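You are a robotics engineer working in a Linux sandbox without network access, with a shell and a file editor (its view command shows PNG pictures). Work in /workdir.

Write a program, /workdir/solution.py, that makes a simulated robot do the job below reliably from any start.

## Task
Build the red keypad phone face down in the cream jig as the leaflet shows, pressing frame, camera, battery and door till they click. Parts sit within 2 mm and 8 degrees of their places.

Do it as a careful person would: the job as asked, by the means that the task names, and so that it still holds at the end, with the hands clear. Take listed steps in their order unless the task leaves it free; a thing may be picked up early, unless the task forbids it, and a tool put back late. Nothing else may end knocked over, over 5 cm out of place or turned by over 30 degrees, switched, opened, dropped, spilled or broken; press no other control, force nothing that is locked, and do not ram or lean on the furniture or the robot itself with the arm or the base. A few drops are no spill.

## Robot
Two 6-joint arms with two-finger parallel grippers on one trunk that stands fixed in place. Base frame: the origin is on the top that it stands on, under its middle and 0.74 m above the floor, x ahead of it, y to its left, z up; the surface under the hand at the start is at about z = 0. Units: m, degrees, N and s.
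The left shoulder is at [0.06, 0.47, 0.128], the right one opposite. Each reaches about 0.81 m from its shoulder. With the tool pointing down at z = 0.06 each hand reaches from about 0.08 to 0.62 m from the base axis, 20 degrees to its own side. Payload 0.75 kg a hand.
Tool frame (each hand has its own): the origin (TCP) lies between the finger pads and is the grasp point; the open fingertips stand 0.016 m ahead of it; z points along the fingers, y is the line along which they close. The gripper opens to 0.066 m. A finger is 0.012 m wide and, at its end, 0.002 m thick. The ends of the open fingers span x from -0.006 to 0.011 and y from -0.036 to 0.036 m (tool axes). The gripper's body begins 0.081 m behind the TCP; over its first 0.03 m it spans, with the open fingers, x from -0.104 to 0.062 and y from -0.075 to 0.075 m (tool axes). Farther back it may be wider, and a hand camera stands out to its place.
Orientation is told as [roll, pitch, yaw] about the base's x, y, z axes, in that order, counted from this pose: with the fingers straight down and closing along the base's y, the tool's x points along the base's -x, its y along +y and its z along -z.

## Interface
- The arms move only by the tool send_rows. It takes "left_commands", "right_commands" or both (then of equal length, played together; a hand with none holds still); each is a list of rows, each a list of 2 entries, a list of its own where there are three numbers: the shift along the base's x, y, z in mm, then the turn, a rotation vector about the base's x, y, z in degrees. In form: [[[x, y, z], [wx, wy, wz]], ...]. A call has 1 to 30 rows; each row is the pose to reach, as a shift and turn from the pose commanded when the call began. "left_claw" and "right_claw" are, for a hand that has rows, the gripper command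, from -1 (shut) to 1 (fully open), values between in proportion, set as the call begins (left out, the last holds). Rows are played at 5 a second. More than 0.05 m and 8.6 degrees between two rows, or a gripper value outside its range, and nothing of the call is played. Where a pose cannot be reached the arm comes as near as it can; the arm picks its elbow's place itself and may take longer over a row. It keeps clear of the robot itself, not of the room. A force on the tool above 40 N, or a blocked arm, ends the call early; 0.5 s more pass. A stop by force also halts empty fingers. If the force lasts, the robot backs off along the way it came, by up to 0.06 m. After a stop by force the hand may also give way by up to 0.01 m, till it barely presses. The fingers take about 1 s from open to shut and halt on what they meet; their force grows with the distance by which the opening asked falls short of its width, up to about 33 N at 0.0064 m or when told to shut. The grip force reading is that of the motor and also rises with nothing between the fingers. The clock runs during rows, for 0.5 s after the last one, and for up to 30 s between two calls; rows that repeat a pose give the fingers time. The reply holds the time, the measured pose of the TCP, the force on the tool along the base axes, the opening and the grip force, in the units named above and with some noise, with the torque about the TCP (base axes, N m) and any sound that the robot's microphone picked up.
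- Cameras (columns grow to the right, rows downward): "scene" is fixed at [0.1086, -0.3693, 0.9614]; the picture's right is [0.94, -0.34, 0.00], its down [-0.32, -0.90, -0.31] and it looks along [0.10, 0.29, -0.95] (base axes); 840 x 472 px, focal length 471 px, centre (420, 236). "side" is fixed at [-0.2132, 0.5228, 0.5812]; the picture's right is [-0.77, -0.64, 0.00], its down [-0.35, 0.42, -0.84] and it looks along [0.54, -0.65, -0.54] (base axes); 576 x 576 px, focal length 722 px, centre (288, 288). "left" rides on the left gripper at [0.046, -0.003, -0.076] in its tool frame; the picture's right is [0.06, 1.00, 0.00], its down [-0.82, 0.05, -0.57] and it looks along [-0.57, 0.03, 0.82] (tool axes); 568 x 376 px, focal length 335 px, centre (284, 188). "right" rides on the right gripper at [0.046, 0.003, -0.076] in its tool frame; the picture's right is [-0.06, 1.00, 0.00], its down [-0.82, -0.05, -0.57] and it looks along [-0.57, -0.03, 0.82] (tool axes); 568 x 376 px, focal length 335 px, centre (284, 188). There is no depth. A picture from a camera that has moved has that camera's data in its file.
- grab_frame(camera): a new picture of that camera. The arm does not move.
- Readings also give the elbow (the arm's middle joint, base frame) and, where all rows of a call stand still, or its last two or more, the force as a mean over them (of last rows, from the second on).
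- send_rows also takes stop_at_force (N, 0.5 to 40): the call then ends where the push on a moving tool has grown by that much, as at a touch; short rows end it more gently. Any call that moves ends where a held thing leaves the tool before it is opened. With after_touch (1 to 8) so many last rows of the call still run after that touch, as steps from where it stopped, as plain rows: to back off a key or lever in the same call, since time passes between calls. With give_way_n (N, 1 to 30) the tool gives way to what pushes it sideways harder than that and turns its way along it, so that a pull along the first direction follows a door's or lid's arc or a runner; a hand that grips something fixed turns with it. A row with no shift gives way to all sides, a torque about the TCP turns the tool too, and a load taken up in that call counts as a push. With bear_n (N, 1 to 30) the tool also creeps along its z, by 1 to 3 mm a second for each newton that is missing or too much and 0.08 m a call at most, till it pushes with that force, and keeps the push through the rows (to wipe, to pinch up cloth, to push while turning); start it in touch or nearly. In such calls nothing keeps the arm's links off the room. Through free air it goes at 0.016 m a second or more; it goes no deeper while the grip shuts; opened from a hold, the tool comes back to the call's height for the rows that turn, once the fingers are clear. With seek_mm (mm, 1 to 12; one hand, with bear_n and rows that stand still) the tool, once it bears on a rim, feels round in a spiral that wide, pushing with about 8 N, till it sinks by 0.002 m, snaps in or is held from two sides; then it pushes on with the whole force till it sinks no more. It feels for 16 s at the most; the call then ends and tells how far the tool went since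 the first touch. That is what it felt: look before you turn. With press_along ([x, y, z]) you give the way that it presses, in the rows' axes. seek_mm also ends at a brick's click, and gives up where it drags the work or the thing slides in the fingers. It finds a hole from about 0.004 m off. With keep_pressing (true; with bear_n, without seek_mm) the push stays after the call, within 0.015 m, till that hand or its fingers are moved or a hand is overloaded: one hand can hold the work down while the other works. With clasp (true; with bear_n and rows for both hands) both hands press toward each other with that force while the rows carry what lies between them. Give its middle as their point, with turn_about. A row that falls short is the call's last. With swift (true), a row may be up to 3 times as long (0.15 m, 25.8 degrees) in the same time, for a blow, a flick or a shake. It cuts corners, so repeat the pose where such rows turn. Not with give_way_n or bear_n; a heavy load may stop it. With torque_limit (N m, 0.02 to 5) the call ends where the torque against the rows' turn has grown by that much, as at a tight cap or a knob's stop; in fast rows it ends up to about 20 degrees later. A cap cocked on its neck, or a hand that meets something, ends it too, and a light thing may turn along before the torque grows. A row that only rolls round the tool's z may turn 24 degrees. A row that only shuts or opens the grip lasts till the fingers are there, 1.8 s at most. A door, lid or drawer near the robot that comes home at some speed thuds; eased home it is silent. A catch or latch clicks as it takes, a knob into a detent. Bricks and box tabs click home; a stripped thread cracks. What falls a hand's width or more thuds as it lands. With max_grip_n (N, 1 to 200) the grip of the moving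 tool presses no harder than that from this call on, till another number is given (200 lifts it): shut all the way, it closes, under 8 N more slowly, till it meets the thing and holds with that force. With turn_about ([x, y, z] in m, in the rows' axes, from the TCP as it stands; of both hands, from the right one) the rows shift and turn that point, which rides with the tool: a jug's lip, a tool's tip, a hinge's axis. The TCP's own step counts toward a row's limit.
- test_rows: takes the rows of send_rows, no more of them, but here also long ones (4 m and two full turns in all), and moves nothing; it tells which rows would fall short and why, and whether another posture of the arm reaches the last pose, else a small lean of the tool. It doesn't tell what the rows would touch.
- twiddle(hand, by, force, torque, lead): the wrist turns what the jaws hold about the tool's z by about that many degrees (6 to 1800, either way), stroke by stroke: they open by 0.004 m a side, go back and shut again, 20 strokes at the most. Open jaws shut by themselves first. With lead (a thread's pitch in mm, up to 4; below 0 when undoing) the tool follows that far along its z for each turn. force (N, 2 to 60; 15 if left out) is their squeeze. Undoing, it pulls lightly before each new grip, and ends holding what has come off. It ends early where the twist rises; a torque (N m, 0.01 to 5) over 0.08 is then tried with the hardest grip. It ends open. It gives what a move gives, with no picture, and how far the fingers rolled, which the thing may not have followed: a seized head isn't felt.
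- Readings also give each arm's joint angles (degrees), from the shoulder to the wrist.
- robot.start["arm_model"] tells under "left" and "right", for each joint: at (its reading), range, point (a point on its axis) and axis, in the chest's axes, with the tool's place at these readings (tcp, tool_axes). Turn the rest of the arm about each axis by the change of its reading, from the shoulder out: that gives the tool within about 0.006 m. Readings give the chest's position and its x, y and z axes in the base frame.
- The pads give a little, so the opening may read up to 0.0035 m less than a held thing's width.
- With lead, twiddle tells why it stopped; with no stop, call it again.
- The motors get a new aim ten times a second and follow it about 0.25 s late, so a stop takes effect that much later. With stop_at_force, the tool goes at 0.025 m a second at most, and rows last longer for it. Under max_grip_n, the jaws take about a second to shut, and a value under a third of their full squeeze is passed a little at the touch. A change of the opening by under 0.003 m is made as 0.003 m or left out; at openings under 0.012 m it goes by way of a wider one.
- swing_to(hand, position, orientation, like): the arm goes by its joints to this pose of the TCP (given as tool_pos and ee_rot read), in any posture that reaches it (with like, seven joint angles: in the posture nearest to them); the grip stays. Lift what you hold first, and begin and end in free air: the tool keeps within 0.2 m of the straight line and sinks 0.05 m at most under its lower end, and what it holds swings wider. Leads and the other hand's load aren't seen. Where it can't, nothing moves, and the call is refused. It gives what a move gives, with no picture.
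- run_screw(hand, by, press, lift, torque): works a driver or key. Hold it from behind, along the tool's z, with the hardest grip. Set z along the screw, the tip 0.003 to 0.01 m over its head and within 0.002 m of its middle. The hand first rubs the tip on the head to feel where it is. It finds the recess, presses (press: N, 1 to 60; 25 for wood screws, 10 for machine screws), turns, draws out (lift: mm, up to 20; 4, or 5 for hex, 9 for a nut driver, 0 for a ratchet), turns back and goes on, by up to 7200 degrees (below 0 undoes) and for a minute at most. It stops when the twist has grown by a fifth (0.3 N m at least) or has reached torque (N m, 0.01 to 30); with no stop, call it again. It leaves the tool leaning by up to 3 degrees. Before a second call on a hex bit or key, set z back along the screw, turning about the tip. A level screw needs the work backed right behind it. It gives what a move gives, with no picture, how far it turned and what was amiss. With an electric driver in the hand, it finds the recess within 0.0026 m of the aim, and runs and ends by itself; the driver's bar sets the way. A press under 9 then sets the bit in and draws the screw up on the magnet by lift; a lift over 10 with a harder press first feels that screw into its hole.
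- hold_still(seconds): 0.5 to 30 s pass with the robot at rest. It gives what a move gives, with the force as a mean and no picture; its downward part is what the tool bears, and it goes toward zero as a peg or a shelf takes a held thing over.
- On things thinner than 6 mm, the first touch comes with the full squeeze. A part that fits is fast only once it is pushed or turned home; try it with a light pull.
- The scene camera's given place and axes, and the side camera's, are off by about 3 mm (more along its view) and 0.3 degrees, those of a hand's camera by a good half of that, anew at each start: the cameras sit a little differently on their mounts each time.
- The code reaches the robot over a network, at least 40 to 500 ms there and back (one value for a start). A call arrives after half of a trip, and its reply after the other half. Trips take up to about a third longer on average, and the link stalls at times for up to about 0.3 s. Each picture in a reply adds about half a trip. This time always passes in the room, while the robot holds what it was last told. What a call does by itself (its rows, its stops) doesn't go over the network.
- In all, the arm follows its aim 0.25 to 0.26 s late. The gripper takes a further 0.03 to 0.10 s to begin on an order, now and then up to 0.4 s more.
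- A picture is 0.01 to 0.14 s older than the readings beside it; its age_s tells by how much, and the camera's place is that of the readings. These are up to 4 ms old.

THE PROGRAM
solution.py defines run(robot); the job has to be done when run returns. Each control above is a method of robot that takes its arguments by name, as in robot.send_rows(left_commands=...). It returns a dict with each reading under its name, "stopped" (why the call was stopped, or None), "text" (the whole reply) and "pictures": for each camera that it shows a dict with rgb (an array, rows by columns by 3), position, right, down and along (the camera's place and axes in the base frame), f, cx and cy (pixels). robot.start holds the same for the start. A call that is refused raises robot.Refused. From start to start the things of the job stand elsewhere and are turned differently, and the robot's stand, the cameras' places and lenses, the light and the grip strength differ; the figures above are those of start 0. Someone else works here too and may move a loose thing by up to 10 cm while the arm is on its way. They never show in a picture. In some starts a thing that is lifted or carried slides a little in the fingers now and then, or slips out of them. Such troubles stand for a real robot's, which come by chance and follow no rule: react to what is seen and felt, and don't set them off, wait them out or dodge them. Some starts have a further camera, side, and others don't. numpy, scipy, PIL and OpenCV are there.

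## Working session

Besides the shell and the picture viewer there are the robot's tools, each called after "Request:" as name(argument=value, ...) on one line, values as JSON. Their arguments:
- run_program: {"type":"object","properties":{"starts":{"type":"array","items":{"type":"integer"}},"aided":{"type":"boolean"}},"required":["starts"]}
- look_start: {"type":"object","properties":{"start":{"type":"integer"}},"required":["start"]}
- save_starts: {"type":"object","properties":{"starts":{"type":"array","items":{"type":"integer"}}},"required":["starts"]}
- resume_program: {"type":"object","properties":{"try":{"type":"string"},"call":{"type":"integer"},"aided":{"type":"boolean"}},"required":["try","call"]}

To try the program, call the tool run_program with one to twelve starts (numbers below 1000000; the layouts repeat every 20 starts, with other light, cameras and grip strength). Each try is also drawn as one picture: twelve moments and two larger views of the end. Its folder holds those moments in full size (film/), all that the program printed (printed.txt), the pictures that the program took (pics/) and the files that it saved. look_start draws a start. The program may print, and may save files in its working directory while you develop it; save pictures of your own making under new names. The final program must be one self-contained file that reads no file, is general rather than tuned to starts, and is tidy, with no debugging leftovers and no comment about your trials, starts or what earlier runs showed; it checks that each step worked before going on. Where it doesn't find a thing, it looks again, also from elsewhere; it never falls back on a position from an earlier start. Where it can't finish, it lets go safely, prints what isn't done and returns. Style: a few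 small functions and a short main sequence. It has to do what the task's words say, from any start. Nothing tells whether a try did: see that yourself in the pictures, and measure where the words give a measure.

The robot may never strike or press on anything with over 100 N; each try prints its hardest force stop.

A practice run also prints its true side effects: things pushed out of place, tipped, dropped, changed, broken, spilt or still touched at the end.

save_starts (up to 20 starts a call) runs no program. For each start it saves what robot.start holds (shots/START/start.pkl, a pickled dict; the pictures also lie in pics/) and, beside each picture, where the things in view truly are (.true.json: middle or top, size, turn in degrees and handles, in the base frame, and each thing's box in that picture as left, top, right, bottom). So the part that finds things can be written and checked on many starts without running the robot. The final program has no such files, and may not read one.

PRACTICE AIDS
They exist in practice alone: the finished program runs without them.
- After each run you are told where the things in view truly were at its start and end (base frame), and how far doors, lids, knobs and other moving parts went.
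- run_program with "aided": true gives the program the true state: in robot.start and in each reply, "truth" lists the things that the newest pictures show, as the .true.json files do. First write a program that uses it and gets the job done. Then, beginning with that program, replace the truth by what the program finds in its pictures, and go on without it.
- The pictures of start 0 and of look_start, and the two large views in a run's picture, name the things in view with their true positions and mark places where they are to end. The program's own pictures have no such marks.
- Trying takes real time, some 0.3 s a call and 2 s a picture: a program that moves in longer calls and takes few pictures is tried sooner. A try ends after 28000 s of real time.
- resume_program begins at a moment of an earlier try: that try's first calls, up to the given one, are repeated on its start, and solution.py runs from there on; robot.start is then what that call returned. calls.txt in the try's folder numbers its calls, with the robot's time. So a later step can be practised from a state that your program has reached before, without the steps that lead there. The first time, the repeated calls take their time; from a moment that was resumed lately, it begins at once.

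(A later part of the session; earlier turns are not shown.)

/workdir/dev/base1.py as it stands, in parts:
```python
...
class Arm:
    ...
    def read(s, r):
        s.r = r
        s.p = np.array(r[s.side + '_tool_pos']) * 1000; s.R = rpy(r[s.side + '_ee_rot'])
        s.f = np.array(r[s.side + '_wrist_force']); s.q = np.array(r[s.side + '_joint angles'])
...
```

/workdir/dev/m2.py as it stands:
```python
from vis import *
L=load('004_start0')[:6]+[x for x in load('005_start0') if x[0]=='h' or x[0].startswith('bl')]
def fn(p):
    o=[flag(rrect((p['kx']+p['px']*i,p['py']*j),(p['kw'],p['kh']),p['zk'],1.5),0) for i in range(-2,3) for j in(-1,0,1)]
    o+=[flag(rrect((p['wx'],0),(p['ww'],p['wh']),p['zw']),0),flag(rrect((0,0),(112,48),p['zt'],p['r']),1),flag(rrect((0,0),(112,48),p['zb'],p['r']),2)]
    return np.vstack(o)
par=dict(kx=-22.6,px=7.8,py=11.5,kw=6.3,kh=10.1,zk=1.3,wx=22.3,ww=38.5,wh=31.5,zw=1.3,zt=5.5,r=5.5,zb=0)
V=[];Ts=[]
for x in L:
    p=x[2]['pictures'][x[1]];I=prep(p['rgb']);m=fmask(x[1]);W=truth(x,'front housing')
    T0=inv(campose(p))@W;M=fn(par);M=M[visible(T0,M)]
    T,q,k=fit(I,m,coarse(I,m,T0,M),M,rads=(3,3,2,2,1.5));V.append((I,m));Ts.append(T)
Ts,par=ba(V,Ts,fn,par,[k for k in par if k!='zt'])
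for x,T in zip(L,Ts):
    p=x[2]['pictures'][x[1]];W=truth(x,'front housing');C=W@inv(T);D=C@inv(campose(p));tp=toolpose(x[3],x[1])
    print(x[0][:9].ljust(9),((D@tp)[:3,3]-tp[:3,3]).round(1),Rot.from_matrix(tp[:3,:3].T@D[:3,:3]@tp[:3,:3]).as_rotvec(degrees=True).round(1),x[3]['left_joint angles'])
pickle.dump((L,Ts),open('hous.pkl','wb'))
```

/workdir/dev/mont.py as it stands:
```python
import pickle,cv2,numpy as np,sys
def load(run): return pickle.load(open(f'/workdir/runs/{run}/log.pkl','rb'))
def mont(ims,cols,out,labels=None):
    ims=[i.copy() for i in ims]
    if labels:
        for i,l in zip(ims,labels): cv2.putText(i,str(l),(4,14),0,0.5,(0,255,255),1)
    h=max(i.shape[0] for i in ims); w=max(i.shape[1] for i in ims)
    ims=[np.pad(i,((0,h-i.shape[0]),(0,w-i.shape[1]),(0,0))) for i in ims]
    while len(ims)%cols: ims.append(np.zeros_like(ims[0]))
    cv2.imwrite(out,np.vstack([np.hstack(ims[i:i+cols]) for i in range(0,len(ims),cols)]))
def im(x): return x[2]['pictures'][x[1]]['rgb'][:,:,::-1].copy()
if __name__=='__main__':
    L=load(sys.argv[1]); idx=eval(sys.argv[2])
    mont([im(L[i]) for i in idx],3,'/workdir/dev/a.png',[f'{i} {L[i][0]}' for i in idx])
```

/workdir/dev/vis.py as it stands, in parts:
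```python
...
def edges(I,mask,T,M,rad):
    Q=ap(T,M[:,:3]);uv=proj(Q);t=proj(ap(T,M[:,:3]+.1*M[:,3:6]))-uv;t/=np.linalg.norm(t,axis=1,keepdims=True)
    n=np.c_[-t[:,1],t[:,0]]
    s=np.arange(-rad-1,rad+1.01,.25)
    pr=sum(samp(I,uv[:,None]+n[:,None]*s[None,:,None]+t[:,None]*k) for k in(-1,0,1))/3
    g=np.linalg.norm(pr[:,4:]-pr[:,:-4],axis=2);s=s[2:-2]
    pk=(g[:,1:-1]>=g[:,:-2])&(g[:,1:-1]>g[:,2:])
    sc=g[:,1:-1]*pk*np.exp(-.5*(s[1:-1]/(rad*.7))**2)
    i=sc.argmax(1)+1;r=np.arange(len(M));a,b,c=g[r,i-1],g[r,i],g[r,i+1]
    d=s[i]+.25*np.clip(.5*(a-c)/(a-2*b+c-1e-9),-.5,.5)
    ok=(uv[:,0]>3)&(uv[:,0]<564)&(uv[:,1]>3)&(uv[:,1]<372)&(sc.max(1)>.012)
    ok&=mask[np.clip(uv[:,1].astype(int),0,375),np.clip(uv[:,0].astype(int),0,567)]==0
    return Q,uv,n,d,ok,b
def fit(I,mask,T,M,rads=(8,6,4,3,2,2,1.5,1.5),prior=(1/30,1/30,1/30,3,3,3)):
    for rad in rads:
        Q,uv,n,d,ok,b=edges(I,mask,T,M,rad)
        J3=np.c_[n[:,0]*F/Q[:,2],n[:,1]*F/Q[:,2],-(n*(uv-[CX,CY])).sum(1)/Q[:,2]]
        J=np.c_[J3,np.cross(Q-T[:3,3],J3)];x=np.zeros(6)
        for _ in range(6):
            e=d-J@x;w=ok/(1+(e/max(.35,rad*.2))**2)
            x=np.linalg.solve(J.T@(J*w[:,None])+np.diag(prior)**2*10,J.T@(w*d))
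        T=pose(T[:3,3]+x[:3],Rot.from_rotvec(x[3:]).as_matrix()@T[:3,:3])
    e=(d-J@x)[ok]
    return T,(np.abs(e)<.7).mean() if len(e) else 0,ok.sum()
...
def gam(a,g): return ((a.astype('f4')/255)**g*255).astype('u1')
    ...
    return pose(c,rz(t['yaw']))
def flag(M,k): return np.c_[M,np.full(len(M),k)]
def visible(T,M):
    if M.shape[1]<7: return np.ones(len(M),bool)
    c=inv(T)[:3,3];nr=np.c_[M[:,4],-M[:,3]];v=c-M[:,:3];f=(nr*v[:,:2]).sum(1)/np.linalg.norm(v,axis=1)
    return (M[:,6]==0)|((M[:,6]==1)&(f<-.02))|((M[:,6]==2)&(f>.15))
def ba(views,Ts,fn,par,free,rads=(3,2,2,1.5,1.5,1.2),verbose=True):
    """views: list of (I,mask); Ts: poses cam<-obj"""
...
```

```bash
cd /workdir/dev && python3 - <<'E'
s=open('vis.py').read()
s=s.replace("""    g=np.linalg.norm(pr[:,4:]-pr[:,:-4],axis=2);s=s[2:-2]
""","""    dg=pr[:,4:]-pr[:,:-4];g=np.linalg.norm(dg,axis=2);s=s[2:-2]
    if M.shape[1]>7:
        w=M[:,7:10];g=np.where(w.any(1)[:,None],np.einsum('nsc,nc->ns',dg,w),g)
""")
s=s.replace("def flag(M,k): return np.c_[M,np.full(len(M),k)]","def flag(M,k,w=(0,0,0)): return np.c_[M,np.full(len(M),k),np.tile(np.array(w)/(np.linalg.norm(w)+1e-9),(len(M),1))]")
s=s.replace("Q,uv,n,d,ok,b=edges(I,mask,T,M,rad)\n","Q,uv,n,d,ok,b=edges(I,mask,T,M,rad);ok&=visible(T,M)\n")
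open('vis.py','w').write(s)
s=open('m2.py').read()
s=s.replace("p['zk'],1.5),0)","p['zk'],1.5),0,(1,0,0))").replace("p['zw']),0)","p['zw']),0,(1,-.5,-.5))").replace("p['r']),1)","p['r']),1,(-.5,1,.5))").replace("p['r']),2)","p['r']),2,(-.5,1,.5))")
s=s.replace("px=7.8,py=11.5","px=7.7,py=11.3").replace("kx=-22.6","kx=-22.3").replace("zk=1.3","zk=2").replace("zw=1.3","zw=2").replace("wx=22.3,ww=38.5,wh=31.5","wx=22,ww=38,wh=31").replace("zb=0","zb=1").replace("rads=(3,3,2,2,1.5)","rads=(4,4,4,3,3,2,2,1.5)")
s=s.replace("Ts,par=ba(V","Ts,par=ba(V,Ts,fn,par,[k for k in par if k!='zt'],rads=(5,4,4,3,3));Ts,par=ba(V")
open('m2.py','w').write(s)
E
python3 m2.py | cut -c1-200; python3 - <<'E'
import sys;sys.path.insert(0,'/workdir/dev')
from vis import *
L=load('005_start0')
ims=[im(x) for x in L if x[0]=='claw']
H=[x for x in L if x[0]=='h']
o=[ims[2],ims[5],ims[6],im(H[2]),im(H[5]),im(H[8])]+[im(x) for x in L if x[0]=='jig'][2:4]+[im(x) for x in L if 'board' in x[0]][2:3]
mont([gam(a,.7) for a in o],3,'/workdir/dev/a.png')
E
```

```text
kx=-22.73(0.01) px=7.63(0.00) py=11.20(0.00) kw=6.18(0.00) kh=9.79(0.01) zk=5.96(0.02) wx=21.10(0.01) ww=37.65(0.01) wh=30.58(0.01) zw=5.99(0.02) r=5.74(0.03) zb=4.56(0.04)
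med [0.28, 0.17, 0.32, 0.2, 0.19, 0.15, 0.13, 0.13, 0.14, 0.12, 0.14, 0.13, 0.13, 0.13, 0.12, 0.13, 0.13, 0.14, 0.14, 0.28, 0.32, 0.15, 0.19, 0.24, 0.21, 0.12, 0.25, 0.17, 0.19]
kx=-22.77(0.01) px=7.59(0.00) py=11.13(0.01) kw=6.15(0.00) kh=9.74(0.01) zk=6.24(0.02) wx=20.82(0.02) ww=37.48(0.02) wh=30.41(0.01) zw=6.32(0.02) r=6.11(0.04) zb=5.19(0.05)
med [0.15, 0.12, 0.2, 0.15, 0.15, 0.14, 0.11, 0.11, 0.11, 0.12, 0.11, 0.11, 0.12, 0.1, 0.11, 0.1, 0.11, 0.11, 0.11, 0.13, 0.22, 0.17, 0.15, 0.14, 0.16, 0.1, 0.17, 0.18, 0.15]
front hou [-5.8  3.9  1.6] [ 2.2 -0.7 -4.5] [67.4, 22.0, 0.0, 95.6, -8.4, 96.1, -15.7]
front hou [-3.3  4.   1.9] [ 3.5  0.3 -3.7] [69.2, 30.0, 0.0, 88.3, -7.7, 95.6, -14.0]
front hou [-4.7  3.5  2.1] [ 2.5 -0.2 -4.6] [67.7, 24.6, 0.0, 97.7, -8.5, 91.3, -15.1]
front hou [-5.5  3.4  0.5] [ 2.6 -1.2 -4.8] [65.8, 19.7, 0.0, 106.0, -9.6, 87.8, -16.1]
front hou [-2.5  0.2  1.2] [ 2.1 -0.9 -5.9] [60.2, 1.5, 0.0, 125.3, 1.4, 53.6, -25.8]
front hou [1.5 2.5 1.9] [-0.   1.9 -5.6] [67.2, 2.9, 0.0, 123.4, -0.4, 52.7, 72.3]
h         [-3.   0.1  1. ] [ 2.3 -1.  -5.8] [60.0, -1.6, 0.0, 125.7, 1.5, 56.6, -26.0]
bl t0 1   [-3.1 -0.1  1. ] [ 2.3 -1.  -5.8] [59.2, -1.3, 0.0, 125.6, 1.5, 56.4, -26.7]
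bl t0 -1  [-2.9 -0.3  1.2] [ 2.4 -0.9 -5.8] [59.8, -1.6, 0.0, 126.2, 1.5, 56.3, -26.2]
bl t1 1   [-3.   0.1  1. ] [ 2.2 -1.  -5.8] [59.3, -1.6, 0.0, 126.2, 1.5, 56.2, -26.6]
bl t1 -1  [-2.8  0.2  0.9] [ 2.3 -1.  -5.8] [59.9, -0.8, 0.0, 125.5, 1.6, 56.2, -26.2]
bl t2 1   [-2.9  0.2  0.9] [ 2.3 -1.  -5.8] [59.8, -1.7, 0.0, 125.5, 1.6, 56.3, -26.2]
bl t2 -1  [-2.9 -0.   1.4] [ 2.3 -1.  -5.8] [59.8, -0.8, 0.0, 126.1, 1.6, 56.1, -26.2]
bl r0 1   [-3.   0.2  1.2] [ 2.3 -1.  -5.8] [60.0, -0.7, 0.0, 125.1, 1.4, 56.7, -26.0]
bl r0 -1  [-3.   0.   1.1] [ 2.3 -1.  -5.8] [59.1, -1.5, 0.0, 125.9, 1.8, 56.6, -26.8]
bl r1 1   [-2.7  0.1  1.1] [ 2.3 -1.1 -5.8] [59.2, -0.9, 0.0, 125.2, 2.0, 56.6, -27.0]
bl r1 -1  [-3.  -0.2  1. ] [ 2.3 -1.  -5.8] [59.8, -1.5, 0.0, 126.1, 1.7, 56.3, -26.2]
bl r2 1   [-2.7  0.   0.9] [ 2.4 -1.  -5.8] [59.8, -1.5, 0.0, 126.0, 1.4, 56.3, -25.7]
bl r2 -1  [-2.6 -0.   1.2] [ 2.3 -1.  -5.8] [59.8, -1.4, 0.0, 125.9, 1.6, 56.5, -26.6]
h         [-5.7  3.9  1.6] [ 2.4 -0.6 -4.5] [67.2, 21.7, 0.0, 97.0, -8.6, 95.4, -15.4]
h         [-0.3 -0.1  9.7] [ 0.5  0.6 -6.7] [46.8, -14.0, 0.0, 145.7, 30.9, 33.4, -62.4]
h         [-1.6  0.3  1.3] [ 1.4  1.  -5.6] [64.9, -5.1, 0.0, 127.3, 0.7, 57.4, 24.3]
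h         [0.6 2.3 2. ] [-0.2  2.1 -5.5] [68.3, 0.3, 0.0, 123.1, -0.5, 56.5, 73.5]
h         [5.1 7.9 0.4] [-2.5  2.3 -5.7] [88.0, 2.1, 0.0, 127.5, -31.5, 55.3, 111.9]
h         [-4.6  1.9  1.2] [ 1.2 -3.1 -5.6] [55.9, 0.4, 0.0, 120.9, 1.1, 60.7, -75.1]
h         [-4.5  4.   2.6] [-0.3 -2.1 -5.4] [57.4, 6.2, 0.0, 115.3, 0.1, 61.2, -117.0]
h         [-4.6  0.3  9.4] [-1.8 -0.3 -4.5] [44.3, 18.8, 0.0, 103.9, 18.6, 77.2, -138.5]
h         [-3.3  4.3  4.7] [-2.7 -0.9 -4.6] [55.3, 16.2, 0.0, 102.2, 8.4, 79.2, -174.9]
h         [-3.   4.5  4. ] [-3.3 -1.4 -4.4] [55.4, 14.8, 0.0, 100.5, 8.0, 83.0, -175.1]
```

View /workdir/dev/a.png

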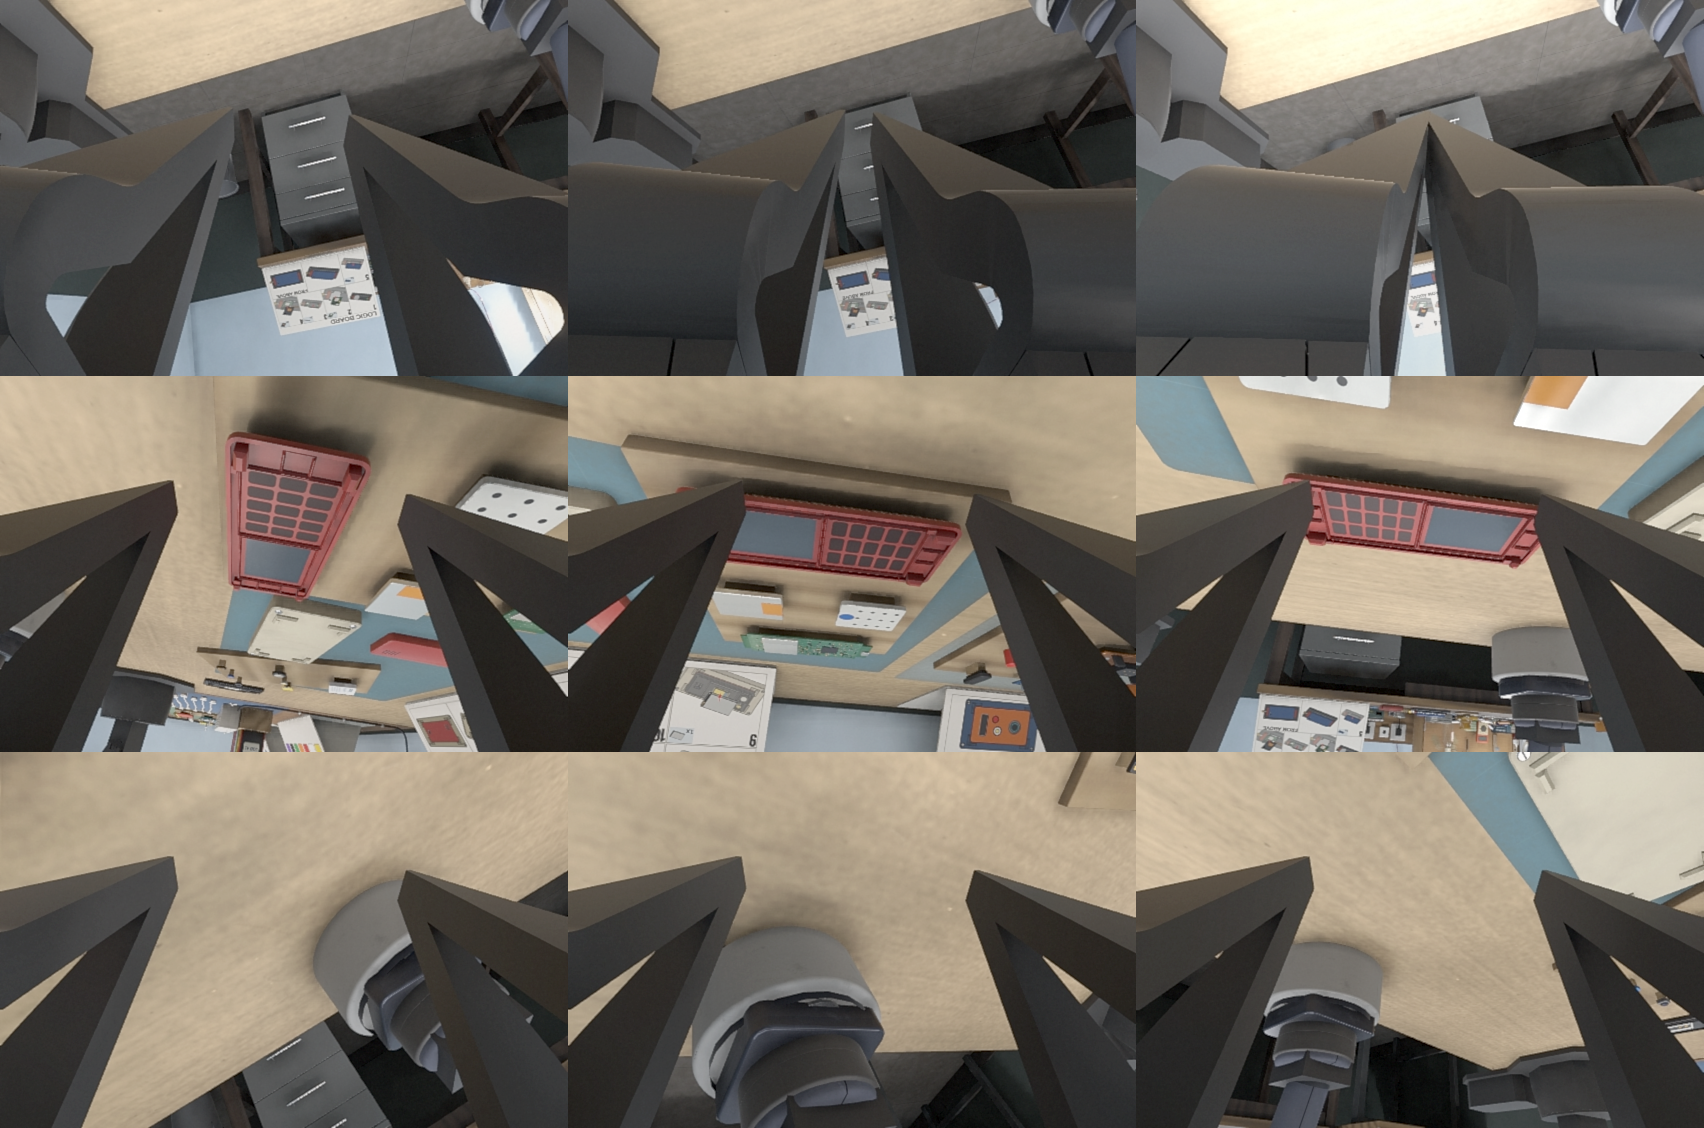

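```bash
cd /workdir && cat > dev/kin.py <<'E'
import pickle, os, time
import numpy as np
import cv2
from scipy.spatial.transform import Rotation as Rot
R0 = np.diag([-1., 1., -1.])
JX = [0, 1, 3, 4, 5, 6]
def rpy(a): return Rot.from_euler('xyz', a, degrees=True).as_matrix() @ R0
def pose(p=(0, 0, 0), R=np.eye(3)):
    T = np.eye(4); T[:3, :3] = R; T[:3, 3] = p; return T
def diff(A, B): return np.r_[A[:3, 3] - B[:3, 3], Rot.from_matrix(A[:3, :3] @ B[:3, :3].T).as_rotvec()]
class Kin:
    def __init__(s, start, side):
        m = start['arm_model'][side]; c = np.array(start['chest position']) * 1000
        s.q0 = np.radians(m['at'])[JX]; s.pt = np.array(m['point'])[JX] * 1000 + c
        s.ax = np.array(m['axis'])[JX]; s.ax /= np.linalg.norm(s.ax, axis=1, keepdims=True)
        s.T0 = pose(np.array(m['tcp']) * 1000 + c, Rot.from_matrix(np.array(m['tool_axes']).T).as_matrix())
        s.lim = np.radians(m['range'])[JX]
    def chain(s, q):
        T = np.eye(4); P = []; A = []
        Rs = Rot.from_rotvec(s.ax * (q - s.q0)[:, None]).as_matrix()
        for R, p, a in zip(Rs, s.pt, s.ax):
            P.append(T[:3, :3] @ p + T[:3, 3]); A.append(T[:3, :3] @ a); T = T @ pose(p - R @ p, R)
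        return T @ s.T0, np.array(P), np.array(A)
    def fk(s, q): return s.chain(q)[0]
    def jac(s, q):
        T, P, A = s.chain(q); return T, np.vstack([np.cross(A, T[:3, 3] - P).T, A.T])
    def ik(s, G, q):
        for _ in range(40):
            T, J = s.jac(q); e = diff(G, T); W = np.array([1, 1, 1, 200, 200, 200.])
            if np.abs(e * W).max() < 1e-3: break
            Jw = J * W[:, None]; d = np.linalg.solve(Jw.T @ Jw + np.eye(6), Jw.T @ (e * W))
            q = np.clip(q + d * min(1, .3 / np.abs(d).max()), s.lim[:, 0], s.lim[:, 1])
        return q
def toolpose(r, side): return pose(np.array(r[side + '_tool_pos']) * 1000, rpy(r[side + '_ee_rot']))
LOG = []; CALLS = []
CAM = np.array([46, 0, -76.]); AL = np.array([-0.57, 0, 0.82])
class Arm(Kin):
    def __init__(s, robot, side):
        Kin.__init__(s, robot.start, side); s.robot, s.side = robot, side
        s.read(robot.start); s.C = s.T.copy()
    def read(s, r):
        s.r = r; s.T = toolpose(r, s.side); s.qr = np.radians(r[s.side + '_joint angles'])[JX]; s.q = s.ik(s.T, s.qr)
        s.f = np.array(r[s.side + '_wrist_force'])
    def note(s, r, tag):
        s.read(r); CALLS.append((tag, s.side, s.C.copy(), {k: v for k, v in r.items() if k != 'truth'}))
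        extra = [l for l in r['text'].split('\n') if not l.startswith(('t:', 'left', 'right', 'chest'))]
        if extra or r['stopped']: print('  !', tag, r['stopped'], extra)
    def play(s, Ts, claw=None, tag='', **kw):
        while Ts:
            rows = [[list(d[:3]), list(np.degrees(d[3:]))] for d in (diff(T, s.C) for T in Ts[:30])]
            a = {s.side + '_commands': rows}
            if claw is not None: a[s.side + '_claw'] = claw
            r = s.robot.send_rows(**a, **kw); s.C = Ts[:30][-1].copy(); Ts = Ts[30:]; s.note(r, tag)
    def goq(s, q, hold=1, **kw):
        q0 = s.ik(s.C, s.q); n = 1
        while True:
            Ts = [s.fk(q0 + (q - q0) * k / n) for k in range(n + 1)]
            D = np.array([diff(a, b) for a, b in zip(Ts[1:], Ts)])
            if np.linalg.norm(D[:, :3], axis=1).max() < 35 and np.linalg.norm(D[:, 3:], axis=1).max() < .14: break
            n += 1
        s.play(Ts[1:] + Ts[-1:] * hold, **kw)
    def solve(s, G):
        sg = 1 if s.side == 'left' else -1
        d = G[:2, 3] - s.pt[0, :2]; q1 = -sg * np.arctan2(d[1], d[0]); yaw = np.arctan2(G[0, 1] * -1, G[1, 1])
        return s.ik(G, np.array([q1, .2, 1.7, 0, 1.2, (q1 + sg * yaw + np.pi) % (2 * np.pi) - np.pi]))
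    def go(s, G, **kw):
        q = s.solve(G); e = np.abs(diff(G, s.fk(q))).max()
        if e > .1 or q[2] < .2: print('unreachable', G[:3, 3], e); return False
        s.goq(q, **kw); return True
    def swing(s, p, a):
        r = s.robot.swing_to(hand=s.side, position=list(np.array(p) / 1000), orientation=list(a)); s.C = pose(p, rpy(a)); s.note(r, 'swing')
    def err(s): d = diff(s.T, s.C); return np.r_[d[:3], np.degrees(d[3:])].round(1)
    def pic(s, tag='', cam=None):
        r = s.robot.grab_frame(camera=cam or s.side); LOG.append((tag, cam or s.side, r, s.r)); return r
    def view(s, tag, c, yaw, pitch, dist, claw=None, roll=0):
        R = rpy([roll, pitch, yaw]); p = np.array(c) - R @ AL * dist - R @ CAM
        if s.C[2, 3] < 75: s.go(pose(s.C[:3, 3] + [0, 0, 25], s.C[:3, :3]), hold=0)
        if s.go(pose(p, R), claw=claw, hold=3): s.pic(tag)
def dump():
    pickle.dump(LOG, open('log.pkl', 'wb')); pickle.dump(CALLS, open('calls.pkl', 'wb'))
E
cat dev/kin.py > solution.py; cat >> solution.py <<'E'
def run(robot):
    L, Rr = Arm(robot, 'left'), Arm(robot, 'right')
    rs = np.random.RandomState(0)
    L.swing([260, 400, 150], [0, 0, 0]); print(L.err(), L.f)
    for A, pts in ((Rr, [([260, -10, 80], 90), ([250, -220, 80], 90)]), (L, [([260, 0, 80], -90), ([250, 200, 80], -90)])):
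        for p, yaw in pts:
            A.swing(p, [0, 0, yaw]); print(A.err(), A.f, np.degrees(A.q - A.qr).round(2))
            q0 = A.ik(A.C, A.q)
            for k in range(16):
                A.goq(q0 + np.radians(rs.uniform(-1.5, 1.5, 6)), hold=2, tag='rand')
            A.goq(q0 - np.radians(2), tag='pre')
            for k in list(range(-6, 6)) + list(range(6, -7, -1)):
                A.goq(q0 + np.radians(k * .1), hold=0, tag='step')
        A.swing([260, 400 if A is L else -400, 150], [0, 0, 0])
    dump()
E
```

```text
(no output)
```

Request:
run_program(starts=[0,5])

```text
start 0: the program ran to its end; ended at 166 s after 175 calls; force stops 0; side effects: none; picture: runs/006_start0/film.png
truly, at the start (base frame, m): front housing middle [0.211, 0.177, 0.02], turned -85.0 degrees; rubber keymat middle [0.286, 0.221, 0.018], turned -85.0 degrees; display module middle [0.292, 0.145, 0.018], turned -85.0 degrees; earpiece middle [0.202, -0.135, 0.018], turned -71.0 degrees; microphone middle [0.218, -0.182, 0.018], turned -71.0 degrees; keypad circuit board middle [0.368, 0.191, 0.017], turned -85.0 degrees; loudspeaker middle [0.272, -0.111, 0.018], turned -71.0 degrees; vibration motor middle [0.29, -0.163, 0.018], turned -71.0 degrees; sim card middle [0.306, -0.211, 0.016], turned -71.0 degrees; middle frame middle [0.235, -0.363, 0.005], turned 177.0 degrees; camera module middle [0.234, -0.23, 0.019], turned -71.0 degrees; keypad battery middle [0.362, -0.133, 0.019], turned -71.0 degrees; battery door middle [0.39, 0.03, 0.004], turned 2.0 degrees; housing parts rest middle [0.291, 0.184, 0.008], turned -85.0 degrees; small parts rest middle [0.296, -0.156, 0.008], turned -71.0 degrees; keypad phone leaflet middle [0.609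, -0.037, 0.133], turned -88.0 degrees
truly, at the end (base frame, m): front housing middle [0.211, 0.177, 0.02], turned -85.0 degrees; rubber keymat middle [0.286, 0.221, 0.018], turned -85.0 degrees; display module middle [0.292, 0.145, 0.018], turned -85.0 degrees; earpiece middle [0.202, -0.135, 0.018], turned -71.0 degrees; microphone middle [0.218, -0.182, 0.018], turned -71.0 degrees; keypad circuit board middle [0.368, 0.191, 0.017], turned -85.0 degrees; loudspeaker middle [0.272, -0.111, 0.018], turned -71.0 degrees; vibration motor middle [0.29, -0.163, 0.018], turned -71.0 degrees; sim card middle [0.306, -0.211, 0.016], turned -71.0 degrees; middle frame middle [0.235, -0.363, 0.005], turned 177.0 degrees; camera module middle [0.234, -0.23, 0.019], turned -71.0 degrees; keypad battery middle [0.362, -0.133, 0.019], turned -71.0 degrees; battery door middle [0.39, 0.03, 0.004], turned 2.0 degrees; charge indicator middle [0.235, 0.365, 0.014], turned -90.0 degrees; torch module middle [0.29, 0.365, 0.014], turned -90.0 degrees; spring plate middle [0.24, 0.46, 0.018], turned -90.0 degrees
[-0.6 -1.  -2.7  0.4  0.9 -0.1] [ 3.4 -2.2  1. ]
[-2.8 -5.4 -8.8 -1.4  0.7 -0.5] [-3.1 -6.9 -0.3] [ 0.02  0.    0.01  0.08 -0.    0.06]
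[-2.4 -0.4 -6.9 -0.9  0.6  0.1] [ 2.6  4.5 -0.3] [ 0.02 -0.03  0.11  0.1  -0.05 -0.07]
[-1.9  5.  -9.7  1.3  0.5  0.5] [-3.4  7.  -0.8] [ 0.05  0.02 -0.03 -0.05 -0.05  0.02]
[-1.9  0.7 -7.1  1.1  0.5  0. ] [ 4.  -5.2 -0.7] [ 0.02  0.01 -0.04  0.03  0.05 -0.08]

start 5: the program ran to its end; ended at 209 s after 175 calls; force stops 0; side effects: none; picture: runs/006_start5/film.png
truly, at the start (base frame, m): front housing middle [0.232, 0.215, 0.02], turned -89.0 degrees; rubber keymat middle [0.31, 0.253, 0.018], turned -89.0 degrees; display module middle [0.311, 0.177, 0.018], turned -89.0 degrees; earpiece middle [0.25, -0.12, 0.018], turned -107.0 degrees; microphone middle [0.236, -0.168, 0.018], turned -107.0 degrees; keypad circuit board middle [0.39, 0.217, 0.017], turned -89.0 degrees; loudspeaker middle [0.321, -0.142, 0.018], turned -107.0 degrees; vibration motor middle [0.305, -0.195, 0.018], turned -107.0 degrees; sim card middle [0.29, -0.243, 0.016], turned -107.0 degrees; middle frame middle [0.353, 0.044, 0.005], turned -89.0 degrees; camera module middle [0.221, -0.216, 0.019], turned -107.0 degrees; keypad battery middle [0.381, -0.213, 0.019], turned -107.0 degrees; battery door middle [0.441, 0.045, 0.004], turned -107.0 degrees; small parts rest middle [0.314, -0.192, 0.008], turned -107.0 degrees; housing parts rest middle [0.312, 0.216, 0.008], turned -89.0 degrees; button cap middle [0.34, 0.365, 0.015], turned -90.0 degrees
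truly, at the end (base frame, m): front housing middle [0.232, 0.215, 0.02], turned -89.0 degrees; rubber keymat middle [0.31, 0.253, 0.018], turned -89.0 degrees; display module middle [0.311, 0.177, 0.018], turned -89.0 degrees; earpiece middle [0.25, -0.12, 0.018], turned -107.0 degrees; microphone middle [0.236, -0.168, 0.018], turned -107.0 degrees; keypad circuit board middle [0.39, 0.217, 0.017], turned -89.0 degrees; loudspeaker middle [0.321, -0.142, 0.018], turned -107.0 degrees; vibration motor middle [0.305, -0.195, 0.018], turned -107.0 degrees; sim card middle [0.29, -0.243, 0.016], turned -107.0 degrees; middle frame middle [0.353, 0.044, 0.005], turned -89.0 degrees; camera module middle [0.221, -0.216, 0.019], turned -107.0 degrees; keypad battery middle [0.381, -0.213, 0.019], turned -107.0 degrees; battery door middle [0.441, 0.045, 0.004], turned -107.0 degrees; charge indicator middle [0.235, 0.365, 0.014], turned -90.0 degrees; torch module middle [0.29, 0.365, 0.014], turned -90.0 degrees; spring plate middle [0.24, 0.46, 0.018], turned -90.0 degrees
[-1.  -0.9 -2.1  0.2  0.9 -0.2] [ 3.9 -2.   2. ]
[-0.9 -5.3 -9.2 -1.5  0.7 -0.8] [-3.4 -7.4  0.1] [ 0.03 -0.02  0.   -0.05 -0.08 -0.01]
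[-1.8  0.  -6.2 -1.   0.7 -0. ] [ 2.6  4.6 -0.1] [-0.03 -0.   -0.03  0.02 -0.02 -0.03]
[-1.5  5.3 -9.3  1.4  0.6  0.4] [-4.   6.7  0.3] [ 0.06 -0.04 -0.07 -0.01  0.08  0.03]
[-1.6  0.1 -7.1  1.3  0.5 -0.1] [ 2.4 -4.3 -0.1] [-0.02  0.03  0.   -0.01 -0.03  0.05]
```

```bash
ls /workdir/runs
```

```text
002_start3
003_start0
004_start0
005_start0
006_start0
006_start5
```

```bash
cd /workdir/dev && cat > f1.py <<'E'
from kin import *
np.set_printoptions(precision=2,suppress=True,linewidth=200)
for s in (0,5):
    st=pickle.load(open(f'../shots/{s}/start.pkl','rb'));K={k:Kin(st,k) for k in('left','right')}
    C=pickle.load(open(f'../runs/006_start{s}/calls.pkl','rb'));G=[];prev=None
    for tag,side,Cm,r in C:
        k=K[side];qr=np.radians(r[side+'_joint angles'])[JX];q=k.ik(toolpose(r,side),qr);qc=k.ik(Cm,q)
        J=k.jac(q)[1];tau=J.T@np.r_[np.array(r[side+'_wrist_force'])/1000,r[side+'_ft_torque']]
        if tag=='swing': G.append([])
        G[-1].append((tag,np.degrees(q),np.degrees(qc),tau,np.degrees(qr)))
    for g in G:
        if len(g)<5: continue
        q,qc,tau=[np.array([x[i] for x in g]) for i in(1,2,3)];lag=q-qc
        R=[i for i,x in enumerate(g) if x[0]=='rand'];dq=q[R]-q[np.array(R)-1]
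        print('start',s,'q',q[0])
        for sg in(1,-1): print('  lag',sg,np.array([lag[R][dq[:,j]*sg>.2,j].mean() for j in range(6)]),'sd',np.array([lag[R][dq[:,j]*sg>.2,j].std() for j in range(6)]))
        print('  kp Nm/deg',np.array([np.polyfit(lag[:,j],tau[:,j],1)[0] for j in range(6)]),'zero',np.array([-np.divide(*np.polyfit(lag[:,j],tau[:,j],1)[::-1]) for j in range(6)]),'res',np.array([np.std(np.polyval(np.polyfit(lag[:,j],tau[:,j],1),lag[:,j])-tau[:,j]) for j in range(6)]))
        if s==0 and g is G[1]:
            for x in g[17:]: print('    ',x[2][0]-g[0][2][0] and round(x[2][0]-g[0][2][0],2),x[1]-g[0][2])
E
python3 f1.py
```

```text
start 0 q [ 66.52  32.5   72.61   0.08  76.5  -23.04]
  lag 1 [-0.29  0.39  0.43 -0.15 -0.25 -0.18] sd [0.05 0.14 0.12 0.06 0.17 0.13]
  lag -1 [ 0.28  1.96  1.    0.01 -0.05  0.12] sd [0.1  0.   0.16 0.13 0.14 0.18]
  kp Nm/deg [0.73 1.16 2.47 0.27 1.89 0.11] zero [-0.07  0.82  0.57 -0.05 -0.17  0.07] res [0.23 0.6  0.96 0.14 0.65 0.05]
     -2.0 [-1.63 -0.27 -0.67 -2.05 -2.1  -1.68]
     -0.6 [-0.91 -0.14 -0.48 -0.85 -0.96 -0.79]
     -0.5 [-0.81  0.23 -0.18 -0.56 -0.3  -0.77]
     -0.4 [-0.74  0.25 -0.16 -0.52 -0.43 -0.52]
     -0.3 [-0.58  0.23  0.13 -0.6  -0.29 -0.24]
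     -0.2 [-0.49  0.26  0.39 -0.6  -0.57 -0.14]
     -0.1 [-0.5   0.33  0.43 -0.21 -0.31 -0.15]
     -0.0 [-0.3   0.43  0.57 -0.14 -0.2  -0.17]
     0.1 [-0.21  0.61  0.62 -0.21 -0.    0.15]
     0.2 [-0.01  0.76  0.62 -0.15 -0.02  0.33]
     0.3 [0.03 0.76 0.79 0.19 0.05 0.39]
     0.4 [0.23 0.85 0.89 0.17 0.17 0.4 ]
     0.5 [0.24 0.85 0.93 0.55 0.3  0.42]
     0.6 [0.23 0.83 1.29 0.6  0.09 0.4 ]
     0.5 [0.33 1.08 1.27 0.52 0.58 0.63]
     0.4 [0.3  1.04 1.18 0.59 0.53 0.29]
     0.3 [0.3  1.08 1.01 0.27 0.08 0.35]
     0.2 [0.32 1.06 0.81 0.19 0.5  0.39]
     0.1 [0.31 1.14 0.66 0.27 0.38 0.26]
     -0.0 [ 0.3   1.1   0.72 -0.11  0.2   0.24]
     -0.1 [ 0.2   1.12  0.6  -0.08  0.2   0.03]
     -0.2 [ 0.02  1.15  0.42 -0.07 -0.18 -0.26]
     -0.3 [-0.09  1.16  0.37 -0.26 -0.22 -0.32]
     -0.4 [-0.11  1.04  0.53 -0.36 -0.53 -0.21]
     -0.5 [-0.26  1.1   0.38 -0.41 -0.34 -0.56]
     -0.6 [-0.25  1.04  0.35 -0.66 -0.69 -0.49]
start 0 q [ 53.12  -0.03 121.21  -0.1   59.95 -36.97]
  lag 1 [-0.23  0.37  0.04 -0.27 -0.01 -0.14] sd [0.18 0.07 0.16 0.07 0.17 0.17]
  lag -1 [0.37 1.3  0.74 0.06 0.01 0.31] sd [0.18 0.09 0.19 0.11 0.19 0.12]
  kp Nm/deg [0.5  1.08 2.42 0.66 0.41 0.19] zero [ 0.09  0.56  0.42 -0.07  0.16  0.12] res [0.17 0.38 0.57 0.14 0.43 0.04]
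start 0 q [ 66.95  34.52  69.27  -0.05  77.65 -22.58]
  lag 1 [-0.15  0.56  0.25 -0.2   0.11 -0.2 ] sd [0.06 0.17 0.02 0.1  0.15 0.16]
  lag -1 [0.21 2.17 0.84 0.06 0.19 0.24] sd [0.11 0.24 0.29 0.08 0.19 0.14]
  kp Nm/deg [0.34 0.89 2.22 0.42 0.98 0.23] zero [-0.07  0.78  0.33 -0.08 -0.15  0.04] res [0.26 0.61 1.   0.13 0.77 0.03]
start 0 q [ 55.22   2.81 117.66  -0.27  60.75 -34.68]
  lag 1 [-0.35  0.17  0.19 -0.16 -0.08 -0.19] sd [0.18 0.07 0.19 0.12 0.16 0.13]
  lag -1 [0.35 1.07 0.94 0.07 0.19 0.12] sd [0.09 0.19 0.11 0.15 0.16 0.24]
  kp Nm/deg [0.48 1.09 2.46 0.63 0.8  0.17] zero [-0.07  0.49  0.59 -0.04  0.12  0.01] res [0.18 0.5  0.75 0.15 0.54 0.05]
start 5 q [ 66.33  32.78  72.2    0.05  76.72 -22.91]
  lag 1 [-0.24  0.5   0.16 -0.15 -0.17 -0.41] sd [0.11 0.13 0.09 0.07 0.1  0.11]
  lag -1 [0.04 1.92 0.96 0.01 0.08 0.26] sd [0.06 0.16 0.26 0.1  0.25 0.15]
  kp Nm/deg [0.61 1.02 2.32 0.31 1.45 0.17] zero [ 0.05  0.88  0.45  0.07 -0.12 -0.08] res [0.28 0.58 0.85 0.14 0.65 0.03]
start 5 q [ 53.07   0.1  120.87  -0.08  60.28 -36.93]
  lag 1 [-0.21  0.22  0.11 -0.21 -0.   -0.26] sd [0.1  0.08 0.1  0.19 0.23 0.21]
  lag -1 [0.15 1.22 0.84 0.1  0.08 0.14] sd [0.09 0.05 0.12 0.13 0.1  0.22]
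  kp Nm/deg [0.43 1.1  2.06 0.31 0.63 0.17] zero [0.06 0.63 0.48 0.03 0.14 0.05] res [0.17 0.42 0.57 0.15 0.45 0.06]
start 5 q [ 66.86  34.56  69.13  -0.01  77.88 -22.77]
  lag 1 [-0.21  0.46  0.29 -0.12 -0.11 -0.45] sd [0.08 0.06 0.26 0.13 0.23 0.12]
  lag -1 [0.24 1.98 0.94 0.11 0.   0.34] sd [0.06 0.04 0.45 0.09 0.19 0.11]
  kp Nm/deg [0.61 1.12 1.88 0.38 1.53 0.22] zero [-0.05  0.98  0.37  0.05 -0.01  0.02] res [0.26 0.71 1.03 0.15 0.75 0.04]
start 5 q [ 55.28   3.03 117.4   -0.41  60.97 -34.65]
  lag 1 [-0.34  0.09  0.14 -0.13 -0.09 -0.26] sd [0.05 0.1  0.14 0.1  0.1  0.16]
  lag -1 [0.38 1.21 1.09 0.12 0.04 0.27] sd [0.07 0.1  0.15 0.13 0.18 0.14]
  kp Nm/deg [ 0.59  1.03  2.33  0.44 -0.06  0.2 ] zero [ 0.05  0.61  0.54  0.04 -2.3   0.03] res [0.19 0.45 0.56 0.17 0.52 0.04]
```

```bash
cd /workdir/dev && cat > f2.py <<'E'
from kin import *
np.set_printoptions(precision=2,suppress=True,linewidth=200)
C=pickle.load(open(f'../runs/006_start0/calls.pkl','rb'))
idle=[r for t,s,c,r in C[5:80]]
for k in ('left_tool_pos','left_ee_rot','left_joint angles','left_wrist_force','left_ft_torque'):
    a=np.array([r[k] for r in idle])*(1000 if 'pos' in k else 1);print(k,np.diff(a,axis=0).std(0)/1.41,a[-1]-a[0])
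st=pickle.load(open(f'../shots/0/start.pkl','rb'));K=Kin(st,'right')
q0=K.ik(C[1][2],np.radians(C[1][3]['right_joint angles'])[JX])
for t,s,c,r in C[18:44]:
    print(np.degrees(K.ik(c,q0)-q0)[0].round(1),np.array(r['right_joint angles'])[JX]-np.degrees(q0),np.array(r['right_tool_pos'])*1000-C[1][2][:3,3],r['right_ee_rot'],r['t'])
E
python3 f2.py
```

```text
left_tool_pos [0.02 0.03 0.03] [-1.   0.9 -0.1]
left_ee_rot [0.   0.01 0.01] [0.  0.  0.1]
left_joint angles [0.01 0.01 0.   0.01 0.   0.01 0.01] [-0.1 -0.3  0.   0.2  0.   0.  -0.1]
left_wrist_force [0.46 0.49 0.46] [-2.4  0.4 -0.6]
left_ft_torque [0.02 0.02 0.02] [-0.02 -0.08 -0.08]
-2.0 [-1.61 -0.26 -0.65 -2.08 -2.14 -1.76] [23.8  0.9  6.2] [-3.1, -1.9, 90.6] 23.3
-0.6 [-0.91 -0.16 -0.45 -0.88 -0.94 -0.76] [12.2  0.8  3.8] [-1.4, -1.1, 90.1] 24.1
-0.5 [-0.81  0.24 -0.15 -0.58 -0.24 -0.76] [ 8.9 -2.1 -1.1] [-0.6, 0.0, 90.1] 24.9
-0.4 [-0.71  0.24 -0.15 -0.58 -0.44 -0.56] [ 8.4 -1.5 -1.4] [-0.6, -0.1, 89.9] 25.7
-0.3 [-0.61  0.24  0.15 -0.58 -0.24 -0.36] [ 6.6 -2.7 -2.7] [-0.5, 0.3, 89.8] 26.4
-0.2 [-0.51  0.24  0.45 -0.58 -0.54 -0.16] [ 5.7 -2.6 -4.2] [-0.5, 0.3, 89.8] 27.2
-0.1 [-0.51  0.34  0.45 -0.18 -0.34 -0.16] [ 4.1 -3.2 -5.1] [0.0, 0.5, 89.7] 27.9
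0.0 [-0.31  0.44  0.55 -0.18 -0.14 -0.16] [ 1.9 -3.5 -6.7] [0.2, 0.8, 89.9] 28.7
0.1 [-0.21  0.64  0.55 -0.18  0.06  0.14] [ 0.9 -4.2 -8.4] [0.3, 1.2, 89.7] 29.4
0.2 [-0.01  0.74  0.65 -0.18 -0.04  0.34] [-0.9 -3.5 -9.7] [0.4, 1.3, 89.7] 30.2
0.3 [-0.01  0.84  0.75  0.22  0.16  0.34] [ -2.7  -3.9 -10.6] [0.8, 1.4, 89.6] 30.9
0.4 [0.19 0.84 0.95 0.22 0.16 0.34] [ -4.6  -4.2 -11.9] [0.9, 1.7, 89.8] 31.7
0.5 [0.19 0.84 0.95 0.52 0.26 0.34] [ -6.1  -4.2 -12. ] [1.3, 1.7, 89.7] 32.5
0.6 [0.19 0.84 1.25 0.62 0.06 0.44] [ -6.6  -5.1 -13.6] [1.4, 1.8, 89.7] 33.2
0.5 [0.29 1.04 1.25 0.52 0.56 0.54] [ -7.9  -6.6 -15.6] [1.6, 2.5, 89.6] 34.0
0.4 [0.29 1.04 1.05 0.52 0.66 0.34] [ -7.6  -6.  -14.8] [1.6, 2.3, 89.9] 34.7
0.3 [0.29 1.04 1.05 0.22 0.06 0.34] [ -5.7  -4.3 -14.5] [1.1, 1.9, 89.9] 35.5
0.2 [0.29 1.14 0.75 0.22 0.46 0.34] [ -5.8  -4.7 -13.2] [1.1, 2.1, 89.9] 36.2
0.1 [0.29 1.14 0.75 0.22 0.26 0.24] [ -5.5  -3.7 -13.2] [1.1, 1.9, 90.0] 37.0
0.0 [ 0.29  1.14  0.75 -0.08  0.16  0.24] [ -4.1  -3.9 -13.2] [0.7, 1.9, 90.1] 37.8
-0.1 [ 0.19  1.14  0.65 -0.08  0.16  0.04] [ -3.2  -3.7 -12.8] [0.7, 1.8, 90.2] 38.6
-0.2 [-0.01  1.14  0.45 -0.08 -0.24 -0.26] [ -0.9  -2.3 -12.2] [0.5, 1.3, 90.3] 39.3
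-0.3 [-0.11  1.14  0.45 -0.18 -0.34 -0.36] [  0.7  -2.6 -12. ] [0.3, 1.3, 90.3] 40.1
-0.4 [-0.11  1.04  0.45 -0.38 -0.54 -0.26] [  1.3  -2.4 -11.8] [0.1, 1.1, 90.2] 40.8
-0.5 [-0.21  1.04  0.45 -0.38 -0.34 -0.56] [  2.7  -3.  -11.5] [0.1, 1.2, 90.4] 41.6
-0.6 [-0.31  1.04  0.35 -0.68 -0.64 -0.56] [  4.   -2.  -10.9] [-0.3, 0.9, 90.4] 42.3
```

```bash
cd /workdir && cat dev/kin.py > solution.py; cat >> solution.py <<'E'
def run(robot):
    np.set_printoptions(precision=1, suppress=True, linewidth=250)
    A = Arm(robot, 'right')
    A.swing([260, -10, 80], [0, 0, 90]); C0 = A.C.copy(); q0 = A.ik(A.C, A.q)
    def at(d): return pose(C0[:3, 3] + d, C0[:3, :3])
    def rep(name, fn, n=10):
        P = []; Q = []
        for k in range(n):
            fn(k); P.append(A.err()[:3]); Q.append(np.degrees(A.qr - A.ik(A.C, A.q)))
        print(name, 'mean', np.mean(P, 0), 'sd', np.std(P, 0).round(2).tolist(), 'q', np.mean(Q, 0).round(2).tolist(), np.std(Q, 0).round(2).tolist())
        return np.array(P), np.array(Q)
    rep('still', lambda k: A.play([C0], tag='s'), 6)
    for j in (0, 1, 4):
        A.goq(q0 - np.eye(6)[j] * .03); o = []
        for k in range(12):
            A.goq(q0 + np.eye(6)[j] * np.radians(.07 * k), hold=0); o.append(np.degrees(A.qr - q0))
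        print('joint', j); print(np.array(o).T)
    for name, h, n, hold in (('fast', 10, 1, 0), ('fast+hold', 10, 1, 4), ('mid', 10, 5, 0), ('slow', 10, 20, 0), ('slow+hold', 10, 20, 4)):
        def fn(k):
            A.play([at([0, 0, 16])]); A.play([at([0, 0, h])] * 2)
            A.play([at([0, 0, h * (1 - (i + 1) / n)]) for i in range(n)] + [C0] * hold)
        rep(name, fn, 8)
    def fn(k):
        A.play([at([3, 3, 16])]); A.play([at([3, 3, 10])] * 2)
        A.play([at(np.array([3, 3, 10]) * .7 ** i) for i in range(14)] + [C0] * 2)
    rep('expo', fn, 8)
    dump()
E
```

```text
(no output)
```

Request:
run_program(starts=[0])

```text
start 0: the program crashed; ended at 0 s after 1 calls; force stops 0; side effects: none; picture: runs/007_start0/film.png
truly, at the start (base frame, m): front housing middle [0.211, 0.177, 0.02], turned -85.0 degrees; rubber keymat middle [0.286, 0.221, 0.018], turned -85.0 degrees; display module middle [0.292, 0.145, 0.018], turned -85.0 degrees; earpiece middle [0.202, -0.135, 0.018], turned -71.0 degrees; microphone middle [0.218, -0.182, 0.018], turned -71.0 degrees; keypad circuit board middle [0.368, 0.191, 0.017], turned -85.0 degrees; loudspeaker middle [0.272, -0.111, 0.018], turned -71.0 degrees; vibration motor middle [0.29, -0.163, 0.018], turned -71.0 degrees; sim card middle [0.306, -0.211, 0.016], turned -71.0 degrees; middle frame middle [0.235, -0.363, 0.005], turned 177.0 degrees; camera module middle [0.234, -0.23, 0.019], turned -71.0 degrees; keypad battery middle [0.362, -0.133, 0.019], turned -71.0 degrees; battery door middle [0.39, 0.03, 0.004], turned 2.0 degrees; housing parts rest middle [0.291, 0.184, 0.008], turned -85.0 degrees; small parts rest middle [0.296, -0.156, 0.008], turned -71.0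 degrees; keypad phone leaflet middle [0.609, -0.037, 0.133], turned -88.0 degrees
truly, at the end (base frame, m): front housing middle [0.211, 0.177, 0.02], turned -85.0 degrees; rubber keymat middle [0.286, 0.221, 0.018], turned -85.0 degrees; display module middle [0.292, 0.145, 0.018], turned -85.0 degrees; earpiece middle [0.202, -0.135, 0.018], turned -71.0 degrees; microphone middle [0.218, -0.182, 0.018], turned -71.0 degrees; keypad circuit board middle [0.368, 0.191, 0.017], turned -85.0 degrees; loudspeaker middle [0.272, -0.111, 0.018], turned -71.0 degrees; vibration motor middle [0.29, -0.163, 0.018], turned -71.0 degrees; sim card middle [0.306, -0.211, 0.016], turned -71.0 degrees; middle frame middle [0.235, -0.363, 0.005], turned 177.0 degrees; camera module middle [0.234, -0.23, 0.019], turned -71.0 degrees; keypad battery middle [0.362, -0.133, 0.019], turned -71.0 degrees; battery door middle [0.39, 0.03, 0.004], turned 2.0 degrees; housing parts rest middle [0.291, 0.184, 0.008], turned -85.0 degrees; small parts rest middle [0.296, -0.156, 0.008], turned -71.0 degrees; keypad phone leaflet middle [0.609, -0.037, 0.133], turned -88.0 degrees
Traceback (most recent call last):
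  File "solution.py", line 84, in run
    A.swing([260, -10, 80], [0, 0, 90]); C0 = A.C.copy(); q0 = A.ik(A.C, A.q)
    ~~~~~~~^^^^^^^^^^^^^^^^^^^^^^^^^^^^
  File "solution.py", line 71, in swing
    r = s.robot.swing_to(hand=s.side, position=list(np.array(p) / 1000), orientation=list(a)); s.C = pose(p, rpy(a)); s.note(r, 'swing')
Refused: it found no way there; nothing moved
```

```bash
cd /workdir && sed -i "s/    A = Arm(robot, 'right')/    Arm(robot, 'left').swing([260, 400, 150], [0, 0, 0]); A = Arm(robot, 'right')/" solution.py
```

```text
(no output)
```

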